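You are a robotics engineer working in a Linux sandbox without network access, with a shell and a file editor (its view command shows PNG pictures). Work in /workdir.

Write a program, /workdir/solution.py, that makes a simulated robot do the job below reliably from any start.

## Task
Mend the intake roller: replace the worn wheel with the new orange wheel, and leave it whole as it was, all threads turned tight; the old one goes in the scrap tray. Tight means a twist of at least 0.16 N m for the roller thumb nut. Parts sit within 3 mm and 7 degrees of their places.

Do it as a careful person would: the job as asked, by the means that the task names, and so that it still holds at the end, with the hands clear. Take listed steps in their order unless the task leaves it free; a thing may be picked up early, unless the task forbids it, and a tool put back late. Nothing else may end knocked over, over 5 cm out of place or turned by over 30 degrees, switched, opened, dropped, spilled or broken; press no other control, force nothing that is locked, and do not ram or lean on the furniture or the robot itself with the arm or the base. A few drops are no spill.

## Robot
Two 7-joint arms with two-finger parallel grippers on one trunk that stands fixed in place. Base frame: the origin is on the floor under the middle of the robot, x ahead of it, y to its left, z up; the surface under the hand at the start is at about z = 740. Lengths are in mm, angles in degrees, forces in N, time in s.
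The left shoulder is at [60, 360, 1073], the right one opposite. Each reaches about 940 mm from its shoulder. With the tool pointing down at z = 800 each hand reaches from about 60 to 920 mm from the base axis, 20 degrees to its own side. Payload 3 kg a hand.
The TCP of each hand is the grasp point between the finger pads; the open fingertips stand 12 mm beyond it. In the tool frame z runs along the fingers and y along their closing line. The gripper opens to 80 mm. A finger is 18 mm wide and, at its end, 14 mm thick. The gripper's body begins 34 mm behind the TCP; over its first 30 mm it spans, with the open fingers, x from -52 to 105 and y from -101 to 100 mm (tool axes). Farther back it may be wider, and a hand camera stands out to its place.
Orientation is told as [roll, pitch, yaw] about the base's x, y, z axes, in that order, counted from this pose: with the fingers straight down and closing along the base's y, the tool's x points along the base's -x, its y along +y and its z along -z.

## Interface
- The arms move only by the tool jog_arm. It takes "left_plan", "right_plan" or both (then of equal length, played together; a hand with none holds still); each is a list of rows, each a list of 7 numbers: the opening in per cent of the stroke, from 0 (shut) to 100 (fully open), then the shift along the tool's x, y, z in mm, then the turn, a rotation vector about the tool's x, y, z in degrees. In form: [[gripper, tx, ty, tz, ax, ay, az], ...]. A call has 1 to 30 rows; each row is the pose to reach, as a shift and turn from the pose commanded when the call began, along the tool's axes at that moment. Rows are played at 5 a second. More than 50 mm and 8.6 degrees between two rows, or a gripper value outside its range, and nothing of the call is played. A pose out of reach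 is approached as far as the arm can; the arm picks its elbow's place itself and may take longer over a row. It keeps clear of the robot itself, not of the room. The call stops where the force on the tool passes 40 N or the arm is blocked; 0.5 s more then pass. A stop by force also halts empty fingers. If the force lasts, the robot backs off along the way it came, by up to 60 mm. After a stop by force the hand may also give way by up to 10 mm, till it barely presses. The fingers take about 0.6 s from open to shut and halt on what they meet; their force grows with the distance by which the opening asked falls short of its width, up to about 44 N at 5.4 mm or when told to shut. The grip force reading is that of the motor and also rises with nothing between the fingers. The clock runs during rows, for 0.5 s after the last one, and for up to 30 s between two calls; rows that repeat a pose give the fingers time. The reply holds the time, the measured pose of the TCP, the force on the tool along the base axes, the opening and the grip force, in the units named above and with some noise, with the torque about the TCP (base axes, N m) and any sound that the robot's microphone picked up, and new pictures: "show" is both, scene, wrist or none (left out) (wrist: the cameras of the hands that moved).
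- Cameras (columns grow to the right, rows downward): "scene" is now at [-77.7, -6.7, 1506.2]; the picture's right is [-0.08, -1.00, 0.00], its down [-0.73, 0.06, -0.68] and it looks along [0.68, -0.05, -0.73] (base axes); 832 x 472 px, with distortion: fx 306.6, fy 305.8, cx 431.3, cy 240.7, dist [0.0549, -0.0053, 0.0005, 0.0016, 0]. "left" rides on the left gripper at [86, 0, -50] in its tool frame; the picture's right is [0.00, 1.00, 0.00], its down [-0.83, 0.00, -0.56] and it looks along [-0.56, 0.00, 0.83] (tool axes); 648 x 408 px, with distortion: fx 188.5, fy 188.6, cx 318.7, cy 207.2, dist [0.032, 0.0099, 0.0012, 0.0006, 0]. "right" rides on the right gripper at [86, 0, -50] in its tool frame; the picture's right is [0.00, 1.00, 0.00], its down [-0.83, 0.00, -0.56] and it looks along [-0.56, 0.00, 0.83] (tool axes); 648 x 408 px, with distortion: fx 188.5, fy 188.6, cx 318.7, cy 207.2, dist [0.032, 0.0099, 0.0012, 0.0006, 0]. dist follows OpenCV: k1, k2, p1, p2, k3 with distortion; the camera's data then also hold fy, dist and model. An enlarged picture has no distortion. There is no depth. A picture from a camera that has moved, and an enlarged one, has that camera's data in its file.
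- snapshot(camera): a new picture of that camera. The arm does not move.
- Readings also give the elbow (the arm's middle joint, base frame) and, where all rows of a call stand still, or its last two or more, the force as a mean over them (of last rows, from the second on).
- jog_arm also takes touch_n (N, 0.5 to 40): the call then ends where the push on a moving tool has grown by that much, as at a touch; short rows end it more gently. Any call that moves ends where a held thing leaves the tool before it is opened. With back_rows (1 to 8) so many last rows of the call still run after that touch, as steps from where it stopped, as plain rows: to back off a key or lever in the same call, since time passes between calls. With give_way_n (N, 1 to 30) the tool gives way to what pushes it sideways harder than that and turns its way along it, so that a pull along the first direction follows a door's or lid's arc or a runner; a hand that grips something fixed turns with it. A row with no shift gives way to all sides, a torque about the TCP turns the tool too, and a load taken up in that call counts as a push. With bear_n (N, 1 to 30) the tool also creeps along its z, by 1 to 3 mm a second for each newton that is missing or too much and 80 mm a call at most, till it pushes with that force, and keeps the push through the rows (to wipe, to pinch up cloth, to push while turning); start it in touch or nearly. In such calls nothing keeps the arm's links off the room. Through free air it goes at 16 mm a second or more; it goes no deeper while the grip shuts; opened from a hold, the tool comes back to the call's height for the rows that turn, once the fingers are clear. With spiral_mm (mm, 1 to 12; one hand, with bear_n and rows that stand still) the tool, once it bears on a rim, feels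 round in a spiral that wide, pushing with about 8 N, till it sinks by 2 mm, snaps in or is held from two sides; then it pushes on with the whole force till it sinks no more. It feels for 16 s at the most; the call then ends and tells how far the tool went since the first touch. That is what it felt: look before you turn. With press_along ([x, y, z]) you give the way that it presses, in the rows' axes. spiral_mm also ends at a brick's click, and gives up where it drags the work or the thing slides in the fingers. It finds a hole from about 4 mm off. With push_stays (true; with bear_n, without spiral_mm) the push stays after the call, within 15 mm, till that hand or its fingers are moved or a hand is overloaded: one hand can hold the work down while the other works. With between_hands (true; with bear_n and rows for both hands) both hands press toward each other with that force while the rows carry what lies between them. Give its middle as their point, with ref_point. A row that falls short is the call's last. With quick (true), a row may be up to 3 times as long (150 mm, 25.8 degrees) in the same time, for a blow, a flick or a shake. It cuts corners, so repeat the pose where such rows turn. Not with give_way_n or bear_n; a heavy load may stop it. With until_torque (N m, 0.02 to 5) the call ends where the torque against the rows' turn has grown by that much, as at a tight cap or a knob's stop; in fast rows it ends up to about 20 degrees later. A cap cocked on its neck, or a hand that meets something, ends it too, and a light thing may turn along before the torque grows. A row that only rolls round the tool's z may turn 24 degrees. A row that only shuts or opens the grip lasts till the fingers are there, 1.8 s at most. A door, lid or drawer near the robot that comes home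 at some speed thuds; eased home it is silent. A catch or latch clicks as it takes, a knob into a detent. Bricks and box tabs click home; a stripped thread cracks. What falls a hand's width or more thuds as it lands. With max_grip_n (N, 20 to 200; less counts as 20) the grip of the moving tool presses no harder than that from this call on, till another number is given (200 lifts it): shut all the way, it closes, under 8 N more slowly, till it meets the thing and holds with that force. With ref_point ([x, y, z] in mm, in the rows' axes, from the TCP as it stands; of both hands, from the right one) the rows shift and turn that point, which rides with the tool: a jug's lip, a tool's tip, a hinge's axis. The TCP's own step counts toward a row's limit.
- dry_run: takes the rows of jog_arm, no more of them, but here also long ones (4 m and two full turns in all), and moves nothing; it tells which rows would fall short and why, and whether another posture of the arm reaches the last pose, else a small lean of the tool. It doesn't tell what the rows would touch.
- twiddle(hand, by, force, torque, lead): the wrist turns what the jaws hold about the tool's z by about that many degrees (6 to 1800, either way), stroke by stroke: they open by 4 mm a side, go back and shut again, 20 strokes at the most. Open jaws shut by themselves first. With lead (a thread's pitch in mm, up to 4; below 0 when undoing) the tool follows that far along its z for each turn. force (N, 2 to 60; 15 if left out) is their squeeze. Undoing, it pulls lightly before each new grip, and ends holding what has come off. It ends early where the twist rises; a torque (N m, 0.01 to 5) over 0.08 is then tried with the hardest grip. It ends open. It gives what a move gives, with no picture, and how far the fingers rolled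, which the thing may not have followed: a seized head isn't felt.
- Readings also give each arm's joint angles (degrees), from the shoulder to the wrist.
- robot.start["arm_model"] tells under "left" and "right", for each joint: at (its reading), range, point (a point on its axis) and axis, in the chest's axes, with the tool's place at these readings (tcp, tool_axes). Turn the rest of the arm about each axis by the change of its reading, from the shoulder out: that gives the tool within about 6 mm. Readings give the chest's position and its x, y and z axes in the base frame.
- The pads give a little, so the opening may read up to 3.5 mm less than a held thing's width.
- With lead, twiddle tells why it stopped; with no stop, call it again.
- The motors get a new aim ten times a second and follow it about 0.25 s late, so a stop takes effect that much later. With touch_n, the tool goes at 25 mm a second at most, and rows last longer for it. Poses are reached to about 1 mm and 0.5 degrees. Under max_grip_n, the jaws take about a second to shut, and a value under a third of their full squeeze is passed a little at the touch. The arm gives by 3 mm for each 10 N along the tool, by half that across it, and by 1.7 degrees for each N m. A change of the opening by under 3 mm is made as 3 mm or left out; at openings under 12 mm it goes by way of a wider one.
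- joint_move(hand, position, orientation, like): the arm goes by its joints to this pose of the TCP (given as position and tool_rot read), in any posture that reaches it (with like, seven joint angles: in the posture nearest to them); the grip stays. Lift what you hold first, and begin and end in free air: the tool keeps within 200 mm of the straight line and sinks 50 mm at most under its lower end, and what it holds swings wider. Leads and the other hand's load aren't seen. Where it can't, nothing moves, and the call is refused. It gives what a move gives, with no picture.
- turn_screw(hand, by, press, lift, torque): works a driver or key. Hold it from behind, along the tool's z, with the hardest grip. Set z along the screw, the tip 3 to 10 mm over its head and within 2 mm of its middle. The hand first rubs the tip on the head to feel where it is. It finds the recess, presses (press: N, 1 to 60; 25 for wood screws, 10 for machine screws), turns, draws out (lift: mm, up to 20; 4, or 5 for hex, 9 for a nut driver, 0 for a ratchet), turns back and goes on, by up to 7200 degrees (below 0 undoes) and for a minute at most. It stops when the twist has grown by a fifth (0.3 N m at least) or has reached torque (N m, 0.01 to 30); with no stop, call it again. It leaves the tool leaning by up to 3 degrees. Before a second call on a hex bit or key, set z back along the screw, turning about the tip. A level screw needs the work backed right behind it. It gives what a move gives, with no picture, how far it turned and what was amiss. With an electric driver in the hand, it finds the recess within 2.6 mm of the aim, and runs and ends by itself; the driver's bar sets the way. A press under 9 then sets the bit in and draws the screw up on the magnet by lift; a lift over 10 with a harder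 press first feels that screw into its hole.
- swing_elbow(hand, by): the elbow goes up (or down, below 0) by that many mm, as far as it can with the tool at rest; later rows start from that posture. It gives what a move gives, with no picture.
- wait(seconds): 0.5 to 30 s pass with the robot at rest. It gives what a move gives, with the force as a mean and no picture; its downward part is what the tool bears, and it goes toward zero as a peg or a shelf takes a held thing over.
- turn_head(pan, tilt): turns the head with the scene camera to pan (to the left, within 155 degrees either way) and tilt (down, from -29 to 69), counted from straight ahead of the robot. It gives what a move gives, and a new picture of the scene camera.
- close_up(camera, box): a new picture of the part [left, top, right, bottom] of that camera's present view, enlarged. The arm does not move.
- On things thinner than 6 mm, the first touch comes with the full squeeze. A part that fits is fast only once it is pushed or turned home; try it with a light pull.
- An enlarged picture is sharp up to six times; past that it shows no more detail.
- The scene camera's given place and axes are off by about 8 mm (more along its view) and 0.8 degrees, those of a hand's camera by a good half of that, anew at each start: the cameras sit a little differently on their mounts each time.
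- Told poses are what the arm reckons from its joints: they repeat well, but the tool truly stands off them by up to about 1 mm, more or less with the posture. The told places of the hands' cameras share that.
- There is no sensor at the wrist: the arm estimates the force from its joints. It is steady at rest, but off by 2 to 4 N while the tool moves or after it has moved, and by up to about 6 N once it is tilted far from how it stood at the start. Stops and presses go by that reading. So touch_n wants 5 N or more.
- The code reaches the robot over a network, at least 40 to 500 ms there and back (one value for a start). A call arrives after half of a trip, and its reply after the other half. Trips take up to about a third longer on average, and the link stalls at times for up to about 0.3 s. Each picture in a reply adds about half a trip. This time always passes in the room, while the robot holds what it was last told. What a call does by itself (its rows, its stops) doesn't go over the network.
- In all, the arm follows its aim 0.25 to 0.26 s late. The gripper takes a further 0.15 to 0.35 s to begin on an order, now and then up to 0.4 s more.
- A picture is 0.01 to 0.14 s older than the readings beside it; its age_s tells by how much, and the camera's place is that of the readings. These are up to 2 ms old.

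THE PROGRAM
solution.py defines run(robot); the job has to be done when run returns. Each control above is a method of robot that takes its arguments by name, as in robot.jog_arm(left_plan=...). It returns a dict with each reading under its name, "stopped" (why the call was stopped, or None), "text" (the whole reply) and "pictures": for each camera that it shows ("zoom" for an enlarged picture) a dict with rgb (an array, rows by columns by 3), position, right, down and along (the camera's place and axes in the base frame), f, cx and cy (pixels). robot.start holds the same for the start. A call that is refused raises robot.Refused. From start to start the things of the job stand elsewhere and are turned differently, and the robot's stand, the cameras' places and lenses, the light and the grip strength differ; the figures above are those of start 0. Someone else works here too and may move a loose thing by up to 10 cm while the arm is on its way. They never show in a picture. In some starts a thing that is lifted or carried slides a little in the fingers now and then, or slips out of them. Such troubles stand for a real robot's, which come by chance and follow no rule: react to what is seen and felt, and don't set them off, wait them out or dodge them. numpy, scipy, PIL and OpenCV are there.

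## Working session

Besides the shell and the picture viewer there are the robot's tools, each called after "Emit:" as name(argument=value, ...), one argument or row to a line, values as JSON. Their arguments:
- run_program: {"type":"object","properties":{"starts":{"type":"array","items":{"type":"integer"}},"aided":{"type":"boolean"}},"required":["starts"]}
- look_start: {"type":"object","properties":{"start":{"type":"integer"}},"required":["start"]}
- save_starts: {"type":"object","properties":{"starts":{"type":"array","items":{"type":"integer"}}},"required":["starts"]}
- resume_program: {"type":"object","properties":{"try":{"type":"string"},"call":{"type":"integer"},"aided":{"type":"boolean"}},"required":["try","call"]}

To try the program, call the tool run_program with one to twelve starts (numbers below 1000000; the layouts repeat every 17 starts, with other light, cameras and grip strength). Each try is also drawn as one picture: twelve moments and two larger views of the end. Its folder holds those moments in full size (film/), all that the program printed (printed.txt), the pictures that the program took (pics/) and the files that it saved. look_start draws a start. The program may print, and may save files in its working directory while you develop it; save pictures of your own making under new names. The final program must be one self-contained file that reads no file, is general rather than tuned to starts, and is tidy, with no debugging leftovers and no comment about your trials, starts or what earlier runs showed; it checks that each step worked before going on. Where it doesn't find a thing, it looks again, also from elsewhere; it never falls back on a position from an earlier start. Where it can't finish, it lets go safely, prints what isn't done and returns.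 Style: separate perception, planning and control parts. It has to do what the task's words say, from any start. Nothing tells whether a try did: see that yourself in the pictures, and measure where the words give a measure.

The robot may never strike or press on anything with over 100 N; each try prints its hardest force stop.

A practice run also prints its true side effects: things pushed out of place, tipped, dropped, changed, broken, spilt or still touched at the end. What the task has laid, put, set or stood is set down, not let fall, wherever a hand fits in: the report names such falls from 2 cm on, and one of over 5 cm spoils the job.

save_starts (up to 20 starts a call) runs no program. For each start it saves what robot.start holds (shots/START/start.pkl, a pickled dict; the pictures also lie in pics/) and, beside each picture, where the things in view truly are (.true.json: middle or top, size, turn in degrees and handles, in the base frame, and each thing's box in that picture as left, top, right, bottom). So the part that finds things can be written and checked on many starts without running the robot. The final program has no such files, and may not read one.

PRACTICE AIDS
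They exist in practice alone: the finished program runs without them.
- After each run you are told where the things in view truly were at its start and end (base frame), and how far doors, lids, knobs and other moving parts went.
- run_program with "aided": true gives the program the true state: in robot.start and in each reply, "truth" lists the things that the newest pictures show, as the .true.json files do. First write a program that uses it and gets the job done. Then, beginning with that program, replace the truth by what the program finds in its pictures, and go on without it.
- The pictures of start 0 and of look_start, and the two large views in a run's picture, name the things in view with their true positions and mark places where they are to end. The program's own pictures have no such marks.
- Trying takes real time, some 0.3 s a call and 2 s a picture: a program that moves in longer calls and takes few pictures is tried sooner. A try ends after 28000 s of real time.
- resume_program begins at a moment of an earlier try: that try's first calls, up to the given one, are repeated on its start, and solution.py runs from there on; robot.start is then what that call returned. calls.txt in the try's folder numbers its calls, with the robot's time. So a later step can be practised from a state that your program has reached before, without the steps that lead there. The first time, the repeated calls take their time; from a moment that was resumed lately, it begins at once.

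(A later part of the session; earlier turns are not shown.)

```bash
cd /workdir; cat runs/015_start3/log.txt | cut -c1-170; tail -n 14 runs/015_start13/log.txt | cut -c1-200
```

```text
[0] t=0 STEP find the roller, the new wheel and the tray
[4] t=7.2 nut thumb nut [ 663.4 -129.   925.9] yaw 0.0 lean 0.0 share 0.86 err [  8.4   1.  -16.1] yaw -30.0 true tilt 0 
[7] t=11.6 nut thumb nut [ 652.5 -123.   925.8] yaw 0.0 lean 0.0 share 0.89 err [ -2.5   7.  -16.2] yaw -30.0 true tilt 0 
[10] t=14.7 nut thumb nut [ 662.9 -139.6  928.9] yaw 0.0 lean 0.0 share 0.88 err [  7.9  -9.6 -13.1] yaw -30.0 true tilt 0 
[13] t=16.7 nut thumb nut [ 656.1 -131.3  941.9] yaw -0.0 lean 0.0 share 0.86 err [ 1.1 -1.3 -0.1] yaw 30.0 true tilt 0 
[16] t=20.4 nut thumb nut [ 655.8 -130.6  941.1] yaw 0.0 lean 0.0 share 0.83 err [ 0.8 -0.6 -0.9] yaw -30.0 true tilt 0 
[19] t=23.0 nut thumb nut [ 655.8 -130.4  942.4] yaw 0.0 lean 0.0 share 0.93 err [ 0.8 -0.4  0.4] yaw -30.0 true tilt 0 
END 19 23.0 AttributeError("'NoneType' object has no attribute 'origin'")
Traceback (most recent call last):
  File "solution.py", line 1305, in run
    try: _run(spy); log('END ok',spy.t)
         ~~~~^^^^^
  File "solution.py", line 1253, in run
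    step(*things)
    ~~~~^^^^^^^^^
  File "solution.py", line 924, in survey
    self.find(self.new_wheel)
    ~~~~~~~~~^^^^^^^^^^^^^^^^
  File "solution.py", line 1013, in find
    for _ in self.vantages(thing):
             ~~~~~~~~~~~~~^^^^^^^
  File "solution.py", line 1001, in vantages
    wishes = [(thing.frame.origin, None)] * (thing.frame is not None) + [(self.bench.foot, heading) for heading in (-60.0, 60.0)]
               ^^^^^^^^^^^^^^^^^^
AttributeError: 'NoneType' object has no attribute 'origin'

  File "solution.py", line 1253, in run
    step(*things)
    ~~~~^^^^^^^^^
  File "solution.py", line 924, in survey
    self.find(self.new_wheel)
    ~~~~~~~~~^^^^^^^^^^^^^^^^
  File "solution.py", line 1013, in find
    for _ in self.vantages(thing):
             ~~~~~~~~~~~~~^^^^^^^
  File "solution.py", line 1001, in vantages
    wishes = [(thing.frame.origin, None)] * (thing.frame is not None) + [(self.bench.foot, heading) for heading in (-60.0, 60.0)]
               ^^^^^^^^^^^^^^^^^^
AttributeError: 'NoneType' object has no attribute 'origin'
```

```bash
cd /workdir && ls -la . src dev && wc -l src/* dev/*.py solution.py && cat mk.sh
```

```text
.:
total 124
drwxr-xr-x 10 agent agent  4096 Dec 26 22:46 .
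drwxr-xr-x 22 root  root   4096 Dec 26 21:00 ..
drwxr-xr-x  2 agent agent  4096 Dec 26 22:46 __pycache__
-rwxr-xr-x  1 agent agent    44 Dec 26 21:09 build.sh
drwxr-xr-x  2 agent agent  4096 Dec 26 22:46 dev
-rw-r--r--  1 agent agent     0 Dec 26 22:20 log.txt
-rwxr-xr-x  1 agent agent   281 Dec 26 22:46 mk.sh
-rw-r--r--  1 agent agent   542 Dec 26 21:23 mont.py
drwxr-xr-x  2 agent agent  4096 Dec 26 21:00 pics
drwxr-xr-x 31 agent agent  4096 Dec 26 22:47 runs
drwxr-xr-x 19 agent agent  4096 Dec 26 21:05 shots
-rw-r--r--  1 agent agent 65854 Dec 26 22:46 solution.py
drwxr-xr-x  2 agent agent  4096 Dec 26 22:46 src
drwxr-xr-x  3 agent agent  4096 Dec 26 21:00 start0
-rw-r--r--  1 agent agent   897 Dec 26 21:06 tools_list.py
drwxr-xr-x  2 agent agent  4096 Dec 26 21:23 view

dev:
total 116
drwxr-xr-x  2 agent agent 4096 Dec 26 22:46 .
drwxr-xr-x 10 agent agent 4096 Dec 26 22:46 ..
-rw-r--r--  1 agent agent 2114 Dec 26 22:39 cal14.pkl
-rw-r--r--  1 agent agent  454 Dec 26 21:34 cam0.py
-rw-r--r--  1 agent agent 1387 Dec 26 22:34 col.py
-rw-r--r--  1 agent agent 1523 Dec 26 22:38 common.py
-rw-r--r--  1 agent agent 2546 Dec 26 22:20 ctl_v0.py
-rw-r--r--  1 agent agent  783 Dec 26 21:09 e1.py
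-rw-r--r--  1 agent agent  951 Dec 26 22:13 e10.py
-rw-r--r--  1 agent agent 1396 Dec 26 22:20 e11.py
-rw-r--r--  1 agent agent  763 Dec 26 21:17 e2.py
-rw-r--r--  1 agent agent 1587 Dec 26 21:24 e3.py
-rw-r--r--  1 agent agent  326 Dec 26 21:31 e4.py
-rw-r--r--  1 agent agent  602 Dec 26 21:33 e5.py
-rw-r--r--  1 agent agent 1481 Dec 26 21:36 e6.py
-rw-r--r--  1 agent agent  773 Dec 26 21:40 e7.py
-rw-r--r--  1 agent agent 1612 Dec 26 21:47 e8.py
-rw-r--r--  1 agent agent  937 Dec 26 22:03 e9.py
-rw-r--r--  1 agent agent 1582 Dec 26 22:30 fitctl.py
-rw-r--r--  1 agent agent 3455 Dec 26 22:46 harness.py
-rw-r--r--  1 agent agent 1279 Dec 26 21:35 kin0.py
-rw-r--r--  1 agent agent 5295 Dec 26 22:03 lib0.py
-rw-r--r--  1 agent agent 1065 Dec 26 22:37 shape.py
-rw-r--r--  1 agent agent 1329 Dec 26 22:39 t_cal.py
-rw-r--r--  1 agent agent  451 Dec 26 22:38 t_cal2.py
-rw-r--r--  1 agent agent 1268 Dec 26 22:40 t_map.py
-rw-r--r--  1 agent agent 2562 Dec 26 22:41 t_plan.py
-rw-r--r--  1 agent agent 1022 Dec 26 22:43 t_plan2.py

src:
total 88
drwxr-xr-x  2 agent agent  4096 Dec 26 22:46 .
drwxr-xr-x 10 agent agent  4096 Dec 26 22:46 ..
-rw-r--r--  1 agent agent   548 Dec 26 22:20 p0_head.py
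-rw-r--r--  1 agent agent  3299 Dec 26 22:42 p1_geometry.py
-rw-r--r--  1 agent agent  4016 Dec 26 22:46 p2_parts.py
-rw-r--r--  1 agent agent  4324 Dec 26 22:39 p3a_view.py
-rw-r--r--  1 agent agent  6435 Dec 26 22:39 p3b_fit.py
-rw-r--r--  1 agent agent  2680 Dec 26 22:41 p3c_find.py
-rw-r--r--  1 agent agent 16696 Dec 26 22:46 p4_plan.py
-rw-r--r--  1 agent agent  5854 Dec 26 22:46 p5_control.py
-rw-r--r--  1 agent agent 18547 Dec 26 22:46 p6_job.py
    15 src/p0_head.py
    97 src/p1_geometry.py
    76 src/p2_parts.py
    92 src/p3a_view.py
   110 src/p3b_fit.py
    52 src/p3c_find.py
   296 src/p4_plan.py
   126 src/p5_control.py
   389 src/p6_job.py
     9 dev/cam0.py
    18 dev/col.py
    24 dev/common.py
    40 dev/ctl_v0.py
    18 dev/e1.py
    21 dev/e10.py
    27 dev/e11.py
    18 dev/e2.py
    41 dev/e3.py
     6 dev/e4.py
    15 dev/e5.py
    31 dev/e6.py
    13 dev/e7.py
    28 dev/e8.py
    25 dev/e9.py
    27 dev/fitctl.py
    54 dev/harness.py
    24 dev/kin0.py
    89 dev/lib0.py
    12 dev/shape.py
    16 dev/t_cal.py
     8 dev/t_cal2.py
    17 dev/t_map.py
    34 dev/t_plan.py
    13 dev/t_plan2.py
  1307 solution.py
  3188 total
#!/bin/bash
cd /workdir; cat src/p0_head.py src/p1_geometry.py src/p2_parts.py src/p3a_view.py src/p3b_fit.py src/p3c_find.py src/p4_plan.py src/p5_control.py src/p6_job.py "$@" > solution.py; python3 -m py_compile solution.py && python3 -m pyflakes solution.py 2>/dev/null | head
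```

```bash
cd /workdir && cat src/p0_head.py src/p1_geometry.py src/p2_parts.py
```

```text
"""Mend the intake roller: strip the shaft down to the worn wheel, swap it, rebuild.

The thumb nut is worked from above. Every other part is held by its rim with the
hand leaning 45 degrees: the shaft then passes between the gripper's body and its
camera, and the same hold still reaches the bench.

Units: mm, degrees, N, N m. Places are in the base frame unless said otherwise.
"""
from dataclasses import dataclass, field, replace

import cv2
import numpy as np
from scipy import ndimage, optimize
from scipy.spatial.transform import Rotation



# ---------------------------------------------------------------- geometry

UP = np.array([0.0, 0.0, 1.0])
FINGERS_DOWN = np.diag([1.0, -1.0, -1.0])


class Trouble(Exception):
    """A step did not work."""


def wrap(angle, period=360.0):
    return (angle + period / 2) % period - period / 2


def direction(heading):
    angle = np.radians(heading)
    return np.stack([np.cos(angle), np.sin(angle), np.zeros_like(angle)], -1)


def level_distance(a, b):
    return np.linalg.norm(a[..., :2] - b[..., :2], axis=-1)


def pose_at(position, heading, tilt, bank=0.0):
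    """Poses of the TCP are arrays [x, y, z, heading, tilt, bank], one or many.

    The camera's side of the hand faces `heading`, the fingers lean that way by `tilt`, and
    `bank` slants their closing line. Headings are not wrapped, so they tell the way to turn.
    """
    return np.stack(np.broadcast_arrays(*np.moveaxis(position, -1, 0), heading, tilt, bank), -1).astype(float)


def tool_axes(pose):
    angles = np.stack([pose[..., 3], pose[..., 5], -pose[..., 4]], -1)
    turn = Rotation.from_euler("ZXY", angles.reshape(-1, 3), degrees=True).as_matrix()
    return (turn @ FINGERS_DOWN).reshape(*pose.shape[:-1], 3, 3)


def pose_from(position, axes, near_heading):
    heading, bank, pitch = Rotation.from_matrix(axes @ FINGERS_DOWN).as_euler("ZXY", degrees=True)
    return pose_at(position, near_heading + wrap(heading - near_heading), -pitch, bank)


def shifted(pose, by=(0.0, 0.0, 0.0), turn=0.0):
    return pose + pose_at(np.asarray(by, float), turn, 0.0)


def at_height(place, z):
    place = np.array(place, float)
    place[..., 2] = z
    return place


def steps_between(start, goal, step, turn=8.0):
    """Evenly spaced poses after `start` up to `goal`; many pairs share one count."""
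    way = goal - start
    count = max(np.linalg.norm(way[..., :3], axis=-1).max() / step, np.linalg.norm(way[..., 3:], axis=-1).max() / turn)
    count = max(1, int(np.ceil(count)))
    return [start + way * k / count for k in range(1, count + 1)]


@dataclass(frozen=True)
class Frame:
    """Where a part is: the middle of its underside, and axes with z along the bore and x to one of its corners."""
    origin: np.ndarray
    axes: np.ndarray

    @classmethod
    def upright(cls, origin, yaw=0.0):
        return cls(np.array(origin, float), Rotation.from_euler("z", yaw, degrees=True).as_matrix())

    @classmethod
    def of_tool(cls, pose):
        return cls(pose[:3], tool_axes(pose))

    @property
    def yaw(self):
        return float(np.degrees(np.arctan2(self.axes[1, 0] - self.axes[0, 1], self.axes[0, 0] + self.axes[1, 1])))

    @property
    def lean(self):
        return float(np.degrees(np.arccos(np.clip(self.axes[2, 2], -1, 1))))

    def place(self, points):
        return self.origin + points @ self.axes.T

    def moved(self, change):
        """Shifted by change[:3] and turned about its origin by the rotation vector change[3:]."""
        return Frame(self.origin + change[:3], Rotation.from_rotvec(change[3:], degrees=True).as_matrix() @ self.axes)

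    def carrying(self, inner):
        return Frame(self.place(inner.origin), self.axes @ inner.axes)

    def seen_from(self, outer):
        return Frame((self.origin - outer.origin) @ outer.axes, outer.axes.T @ self.axes)


# ---------------------------------------------------------------- the parts

def circle(radius, z, count=48):
    """Outlines are arrays of edge points, each with the edge's direction. The part's face lies to its left."""
    angles = np.arange(count) * 360.0 / count
    return np.stack([radius * direction(angles) + z * UP, direction(angles + 90)], 1)


def polygon(radii, angles, z, shares=(0.3, 0.5, 0.7)):
    corners = np.reshape(radii, (-1, 1)) * direction(np.asarray(angles, float)) + z * UP
    sides = np.roll(corners, -1, 0) - corners
    ways = sides / np.linalg.norm(sides, axis=1, keepdims=True)
    return np.concatenate([np.stack([corners + share * sides, ways], 1) for share in shares])


def hole(outline):
    return outline * np.array([[1], [-1]])


def hexagon(across_flats, z):
    return polygon(across_flats / np.sqrt(3), np.arange(6) * 60, z, np.linspace(0.15, 0.85, 8))


def wheel_outline(z):
    radii, angles = [12.65, 16.7, 21.0, 21.0, 16.7, 12.65], np.array([0.7, 10.7, 21.2, 42.2, 30.0, 18.2])
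    windows = [polygon(radii, angles + 40 * k, z, (0.35, 0.65)) for k in range(9)]
    return np.concatenate([circle(25.4, z, 72), hole(hexagon(13.1, z)), *map(hole, windows)])


@dataclass(frozen=True, eq=False)
class Kind:
    name: str
    radius: float
    height: float
    outline: np.ndarray     # the edges of the top face
    period: float           # the outline repeats after this turn; 0 if it is round
    colour: tuple           # redness and blueness against the bench's wood
    shade: tuple            # least and most brightness against the wood
    face: float             # a radius at which the top face has that colour all round
    tilt: float = 45.0      # how the hand leans to hold it


GREEN_WHEEL = Kind("green wheel", 25.4, 12.7, wheel_outline(12.7), 120, (-0.78, -0.25), (-1.6, 0.5), 23.2)
ORANGE_WHEEL = replace(GREEN_WHEEL, name="orange wheel", colour=(0.53, -0.35), shade=(-1.2, 0.7))
WORN_WHEEL = replace(GREEN_WHEEL, name="worn wheel", colour=(0.15, 0.08), shade=(-1.4, 0.3))
SPACER = Kind("spacer", 10.3, 25.0, np.concatenate([circle(10.3, 25.0), hole(hexagon(13.1, 25.0))]),
              60, (-0.2, 0.42), (-3.0, -0.6), 9.0)
BEARING = Kind("bearing", 15.55, 8.8, np.concatenate([circle(15.55, 8.8), hole(circle(11.85, 8.8)), circle(8.95, 8.8),
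                                                      hole(hexagon(13.1, 8.8))]),
               60, (-0.15, 0.33), (-1.0, 1.0), 13.7)
NUT = Kind("thumb nut", 12.85, 16.0, np.concatenate([circle(12.55, 16.0, 100), hole(circle(4.1, 16.0))]),
           0, (0.1, -0.82), (-1.3, 0.7), 8.5, tilt=0.0)
SHAFT_END = Kind("shaft", 7.3, 0.0, hexagon(12.6, 0.0), 60, (-0.15, 0.33), (-1.2, 1.0), 5.3)
TRAY = Kind("scrap tray", 55.0, 28.0, polygon(77.8, np.arange(4) * 90 + 45, 28.0, np.linspace(0.12, 0.88, 20)),
            90, (0.74, 0.26), (-1.5, 0.6), 40.0)

# From the bottom up: each part that is handled, and how high its underside sits above the bench.
STACK = ((WORN_WHEEL, 117.2), (SPACER, 129.9), (GREEN_WHEEL, 154.9), (SPACER, 167.6), (BEARING, 192.4), (NUT, 201.2))
HEX_TOP, STUD_TOP = 198.5, 216.5
PITCH = 1.25
BENCH_HEIGHT = 740.0    # roughly; it is measured at the roller
TRAY_FLOOR = 4.0
BLUE, GREY = (-0.36, 0.42), (-0.17, 0.37)


def hand_balls(opening):
    """The hand as balls [x, y, z, radius] in tool axes: the fingers, the body, and the camera with the wrist."""
    fingers = [(x, side * (opening / 2 + y), z, radius) for side in (-1, 1)
               for x, y, z, radius in ((-3, 7, 5, 8), (3, 7, 5, 8), (0, 8, -9, 11), (0, 17, -24, 12))]
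    body = [(x, y, z, 11) for z, half in ((-44, 10), (-67, 15), (-90, 20)) for x in (-half, half) for y in range(-91, 92, 26)]
    rest = [(-41, y, z, 12) for y in (-10, 10) for z in (-52, -68)]
    rest += [(x, y, -60, 19) for x in (80, 92) for y in (-8, 8)] + [(50, 0, -76, 14)]
    rest += [(0, 0, -135, 46), (0, 0, -170, 48), (0, 0, -207, 52), (0, 0, -245, 52)]
    return np.array(fingers, float), np.array(body, float), np.array(rest, float)
```

```bash
cd /workdir && cat src/p3a_view.py src/p3b_fit.py src/p3c_find.py
```

```text
# ---------------------------------------------------------------- perception: pictures and colours

@dataclass
class View:
    """A picture with its camera. `axes` holds the picture's right, down and along as columns."""
    rgb: np.ndarray
    position: np.ndarray
    axes: np.ndarray
    focus: np.ndarray
    centre: np.ndarray
    distortion: np.ndarray
    wood: np.ndarray = None     # how this camera renders the bench; colours are told against it

    @classmethod
    def of(cls, picture):
        axes = np.column_stack([picture[key] for key in ("right", "down", "along")])
        return cls(np.asarray(picture["rgb"], np.float32), np.array(picture["position"], float),
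                   Rotation.from_matrix(axes).as_matrix(), np.array([picture["f"], picture.get("fy", picture["f"])]),
                   np.array([picture["cx"], picture["cy"]]), np.array(picture.get("dist", np.zeros(5)), float))

    def remounted(self, tool, mount):
        """The view with the camera's seat corrected by a shift (mm) and a turn (degrees) in tool axes."""
        turn = Rotation.from_rotvec(tool @ mount[3:], degrees=True).as_matrix()
        return replace(self, position=self.position + tool @ mount[:3], axes=turn @ self.axes)

    def project(self, points):
        seen = (points - self.position) @ self.axes
        ahead = seen[..., 2] > 0.3 * np.linalg.norm(seen, axis=-1)
        x, y = np.moveaxis(seen[..., :2] / np.where(ahead, seen[..., 2], 1.0)[..., None], -1, 0)
        k1, k2, p1, p2, k3 = self.distortion
        r2 = x * x + y * y
        gain = 1 + r2 * (k1 + r2 * (k2 + r2 * k3))
        bent = np.stack([x * gain + 2 * p1 * x * y + p2 * (r2 + 2 * x * x),
                         y * gain + 2 * p2 * x * y + p1 * (r2 + 2 * y * y)], -1)
        return np.where(ahead[..., None], bent * self.focus + self.centre, -1e4)

    def shows(self, points):
        pixel = self.project(points)
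        return ((pixel >= 0) & (pixel <= np.array(self.rgb.shape[1::-1]) - 1)).all(-1)

    def sample(self, image, points):
        """The values of `image` where a two-dimensional array of points appears; zero outside the picture."""
        return pick(image, self.project(points))

    def pixel_size(self, point):
        return float((point - self.position) @ self.axes[:, 2] / self.focus[0])

    def colours(self):
        return log_colour(self.rgb) - self.wood

    def box_around(self, point, radius):
        """A box of the picture's own shape that holds a ball of this radius."""
        size = np.array(self.rgb.shape[1::-1], float)
        half = size * min(0.5, radius / self.pixel_size(point) / size[1])
        middle = np.clip(self.project(point), half, size - half)
        return [int(round(v)) for v in (*(middle - half), *(middle + half))]


def pick(image, pixels, interpolation=cv2.INTER_LINEAR):
    return cv2.remap(np.asarray(image, np.float32), pixels.astype(np.float32), None, interpolation)


def level_grid(centre, reach, cell):
    """Points of a level square about `centre`, indexed [x, y]."""
    line = np.arange(-round(reach / cell), round(reach / cell) + 1) * cell
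    x, y = np.meshgrid(line, line, indexing="ij")
    return centre + np.stack([x, y, np.zeros_like(x)], -1)


def log_colour(rgb, blur=0.7):
    """Redness, blueness and brightness as logarithms: light and colour cast only shift them."""
    r, g, b = np.moveaxis(np.log(cv2.GaussianBlur(rgb, (0, 0), blur) + 4.0), -1, 0)
    return np.stack([r - g, b - g, (r + g) / 2], -1)


def wood_colour(view):
    """The commonest warm colour of a wide view, which is the bench's."""
    colour = log_colour(view.rgb).reshape(-1, 3)
    colour = colour[(colour[:, 0] - colour[:, 1] > 0.5) & (colour[:, 0] > 0.0) & (colour[:, 2] > 3.8)]
    mode = np.median(colour, axis=0)
    for reach in (0.2, 0.1, 0.07):
        mode = np.median(colour[np.linalg.norm(colour[:, :2] - mode[:2], axis=1) < reach], axis=0)
    return mode


def likeness(colours, colour, shade=(-3.0, 3.0)):
    """From 0 to 1: how well each pixel matches a colour within a range of brightness."""
    spread = 0.13 + 0.2 * np.linalg.norm(np.subtract(colour, GREY))
    off_shade = colours[..., 2] - np.clip(colours[..., 2], *shade)
    return np.exp(-0.5 * (np.square(colours[..., :2] - colour).sum(-1) / spread ** 2 + np.square(off_shade / 0.25)))


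# ---------------------------------------------------------------- perception: fitting outlines

LEVEL = (5.0, 5.0, 3.0, 0.01, 0.01, 5.0)    # how far a fit may plausibly shift and turn
LOOSE = (5.0, 5.0, 3.0, 3.0, 3.0, 5.0)


@dataclass(frozen=True)
class Fit:
    frame: Frame
    share: float    # of the outline that lies on edges of the right colour


class OutlineFitter:
    """Lays the outline of a part's top face on the edges of a picture."""

    def __init__(self, view, kind):
        self.view, self.kind = view, kind
        self.image = cv2.GaussianBlur(view.rgb, (0, 0), 1.0)
        self.face = likeness(view.colours(), kind.colour, kind.shade).astype(np.float32)

    def fit(self, guess, reach, freedom=LEVEL, depths=(0.0,)):
        frame = self.sweep(guess, reach, depths)
        turns = np.arange(0, max(self.kind.period, 1), 60)
        fits = [self.refine(frame.carrying(Frame.upright(np.zeros(3), turn)), freedom) for turn in turns]
        return max(fits, key=lambda fit: fit.share)

    def normals(self, frame, outline):
        """Where the outline appears, and the way from there onto the face."""
        pixels = self.view.project(frame.place(outline[:, 0]))
        along = self.view.project(frame.place(outline[:, 0] + 0.1 * outline[:, 1])) - pixels
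        along /= np.linalg.norm(along, axis=1, keepdims=True) + 1e-9
        return pixels, along[:, ::-1] * [1, -1]

    def sweep(self, guess, reach, depths):
        """Tries level shifts within `reach`, shifts along the line of sight and turns about the bore."""
        view, period = self.view, max(self.kind.period, 1)
        scale = view.pixel_size(guess.origin)
        smooth = np.log(cv2.GaussianBlur(view.rgb, (0, 0), max(0.8, 0.4 / scale)) + 12.0)
        gx, gy = (cv2.Sobel(smooth, cv2.CV_32F, *order, scale=0.125 / scale) for order in ((1, 0), (0, 1)))
        tensor = np.stack([(gx * gx).sum(-1), (gx * gy).sum(-1), (gy * gy).sum(-1)], -1)
        shifts = level_grid(np.zeros(3), reach, 0.8).reshape(-1, 3)
        sight = (guess.origin - view.position) / np.linalg.norm(guess.origin - view.position)
        outline = self.kind.outline[::1 + len(self.kind.outline) // 110]
        best = (-np.inf, guess)
        for depth in depths:
            for turn in wrap(np.arange(0, period, 4.0), period):
                frame = Frame(guess.origin + depth * sight, guess.axes).carrying(Frame.upright(np.zeros(3), turn))
                normals = self.normals(frame, outline)[1]
                pixels = view.project(frame.place(outline[:, 0]) + shifts[:, None])
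                xx, xy, yy = np.moveaxis(pick(tensor, pixels), -1, 0)
                across = np.maximum(xx * normals[:, 0] ** 2 + 2 * xy * normals.prod(1) + yy * normals[:, 1] ** 2, 0)
                edge = np.tanh((np.sqrt(across) - 2 * np.sqrt(np.maximum(xx + yy - across, 0))).clip(0) / 0.4)
                score = (edge * pick(self.face, pixels + normals * max(1.5, 0.8 / scale))).mean(1)
                if score.max() > best[0]:
                    best = (score.max(), Frame(frame.origin + shifts[score.argmax()], frame.axes))
        return best[1]

    def nearest_edges(self, pixels, normals, reach):
        """How far along each normal the likeliest edge of the face lies, in pixels, and whether there is one."""
        steps = np.arange(-np.ceil(2 * reach) - 2, np.ceil(2 * reach) + 3) / 2
        lines = pixels[:, None] + steps[:, None] * normals[:, None]
        profile = pick(self.image, lines, cv2.INTER_CUBIC)
        slope = np.linalg.norm(profile[:, 2:] - profile[:, :-2], axis=-1) / (profile.mean((1, 2))[:, None] + 15.0)
        peaks = (slope[:, 1:-1] >= np.maximum(slope[:, :-2], slope[:, 2:])) & (slope[:, 1:-1] > 0.04)
        face = pick(self.face, lines[:, 2:-2] + 3.0 * normals[:, None])
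        merit = peaks * (face > 0.25) * face * np.sqrt(slope[:, 1:-1]) * np.exp(-(steps[2:-2] / reach) ** 2)
        index = merit.argmax(1)
        before, peak, after = (slope[np.arange(len(index)), index + k] for k in range(3))
        fraction = np.clip((before - after) / (2 * (before - 2 * peak + after) - 1e-9), -0.5, 0.5)
        return steps[2:-2][index] + fraction / 2, merit.any(1)

    def refine(self, guess, freedom):
        view, outline, stiffness = self.view, self.kind.outline, 1 / np.square(freedom)
        scale, change = view.pixel_size(guess.origin), np.zeros(6)
        for reach in (1.6, 1.2, 0.9, 0.7, 0.6, 0.6, 0.6):
            pixels, normals = self.normals(guess.moved(change), outline)
            gaps, found = self.nearest_edges(pixels, normals, max(2.0, reach / scale))
            nudged = [view.project(guess.moved(change + 0.01 * step).place(outline[:, 0])) for step in np.eye(6)]
            slopes = np.stack([((moved - pixels) * normals).sum(1) / 0.01 for moved in nudged], 1)
            step, spread = np.zeros(6), max(0.6, reach / scale / 3)
            for _ in range(4):
                weights = found / (1 + ((gaps - slopes @ step) / spread) ** 2)
                step = np.linalg.solve(slopes.T @ (slopes * weights[:, None]) + np.diag(stiffness),
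                                       slopes.T @ (weights * gaps) - stiffness * change)
            change += step
        return Fit(guess.moved(change), float(np.mean(found & (np.abs(gaps - slopes @ step) < max(1.0, 0.4 / scale)))))


def solve_mount(sightings):
    """The camera's seat on the hand, from views of one fixed point.

    A sighting is the view with the told seat, the tool's axes and where the point appeared in that view.
    Returns the seat's correction, the point and each sighting's misfit.
    """
    def misfits(unknown):
        rows = []
        for view, tool, seen in sightings:
            true = view.remounted(tool, unknown[:6])
            error = (unknown[6:] - true.position) @ true.axes @ view.axes.T - (seen - view.position)
            distance = np.linalg.norm(seen - view.position)
            sight = (seen - view.position) / distance
            rows.append([*(error - (error @ sight) * sight), (error @ sight) * (70.0 / distance) ** 2])
        return np.array(rows)

    prior = 0.3 / np.array([5.0, 5.0, 5.0, 0.4, 0.4, 0.4])
    start = np.concatenate([np.zeros(6), np.mean([seen for _, _, seen in sightings], 0)])
    unknown = optimize.least_squares(lambda x: np.concatenate([misfits(x).ravel(), prior * x[:6]]), start).x
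    return unknown[:6], unknown[6:], np.linalg.norm(misfits(unknown), axis=1)


# ---------------------------------------------------------------- perception: finding things

def peaks_of(score, grid, least, apart):
    """The grid points where the score peaks above `least`, best first."""
    tops = (score == ndimage.maximum_filter(score, apart)) & (score > least)
    return list(grid[tops][np.argsort(-score[tops])])


def spot_roller(view, bench_height):
    """Places on the bench where the roller's colours line up one above the other."""
    colours = view.colours()
    grid = level_grid(np.array([650.0, 0.0, bench_height]), 600.0, 5.0)
    bands = ((BLUE, (-2.0, 0.4), 6, 38), (GREEN_WHEEL.colour, GREEN_WHEEL.shade, 88, 20),
             (GREEN_WHEEL.colour, GREEN_WHEEL.shade, 163, 20), (NUT.colour, NUT.shade, 212, 6))
    score = np.ones(grid.shape[:2])
    for colour, shade, height, half_width in bands:
        match = ndimage.maximum_filter(likeness(colours, colour, shade), 2)
        score *= np.mean([view.sample(match, grid + [0, side * half_width, height]) for side in (-1, 1)], 0)
    return peaks_of(score ** (1 / len(bands)), grid, 0.35, 15)


def hidden_by_hand(view, tool, opening, points):
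    """Which points the camera's own hand hides."""
    fingers, body, _ = hand_balls(opening)
    rays = points - view.position
    rays /= np.linalg.norm(rays, axis=-1, keepdims=True)
    hidden = rays @ (tool.axes @ [0.23, 0.0, 0.97]) < 0.0
    for ball in np.concatenate([fingers, body[body[:, 2] > -50]]):
        to_ball = tool.place(ball[:3]) - view.position
        hidden |= rays @ to_ball > np.sqrt(to_ball @ to_ball - (ball[3] + 7.0) ** 2)
    return hidden


def spot_kind(view, kind, grid, visible):
    """Places of a level grid where a patch of the kind's colour and size stands out."""
    cell = grid[1, 0, 0] - grid[0, 0, 0]
    match = view.sample(likeness(view.colours(), kind.colour, kind.shade), grid) * visible
    reach = np.linalg.norm(level_grid(np.zeros(3), 1.4 * kind.radius + 14, cell), axis=-1)
    inside, around = reach <= kind.radius, (reach > 1.4 * kind.radius + 4) & (reach <= 1.4 * kind.radius + 14)
    kernel = (inside / inside.sum() - around / around.sum()).astype(np.float32)
    score = cv2.filter2D(match, -1, kernel, borderType=cv2.BORDER_CONSTANT)
    return peaks_of(score, grid, 0.22, int(2 * kind.radius / cell))


def bare_wood(view, grid):
    """Which points of a grid on the bench show plain wood."""
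    colours = cv2.GaussianBlur(view.colours(), (0, 0), 0.8)
    steps = np.hypot(*np.gradient(colours[..., 2]))
    plain = (np.abs(colours[..., 0]) < 0.1) & (np.abs(colours[..., 1] - 0.01) < 0.19) & (steps < 0.075) & (colours[..., 2] > -1.2)
    return view.sample(plain, grid) > 0.5
```

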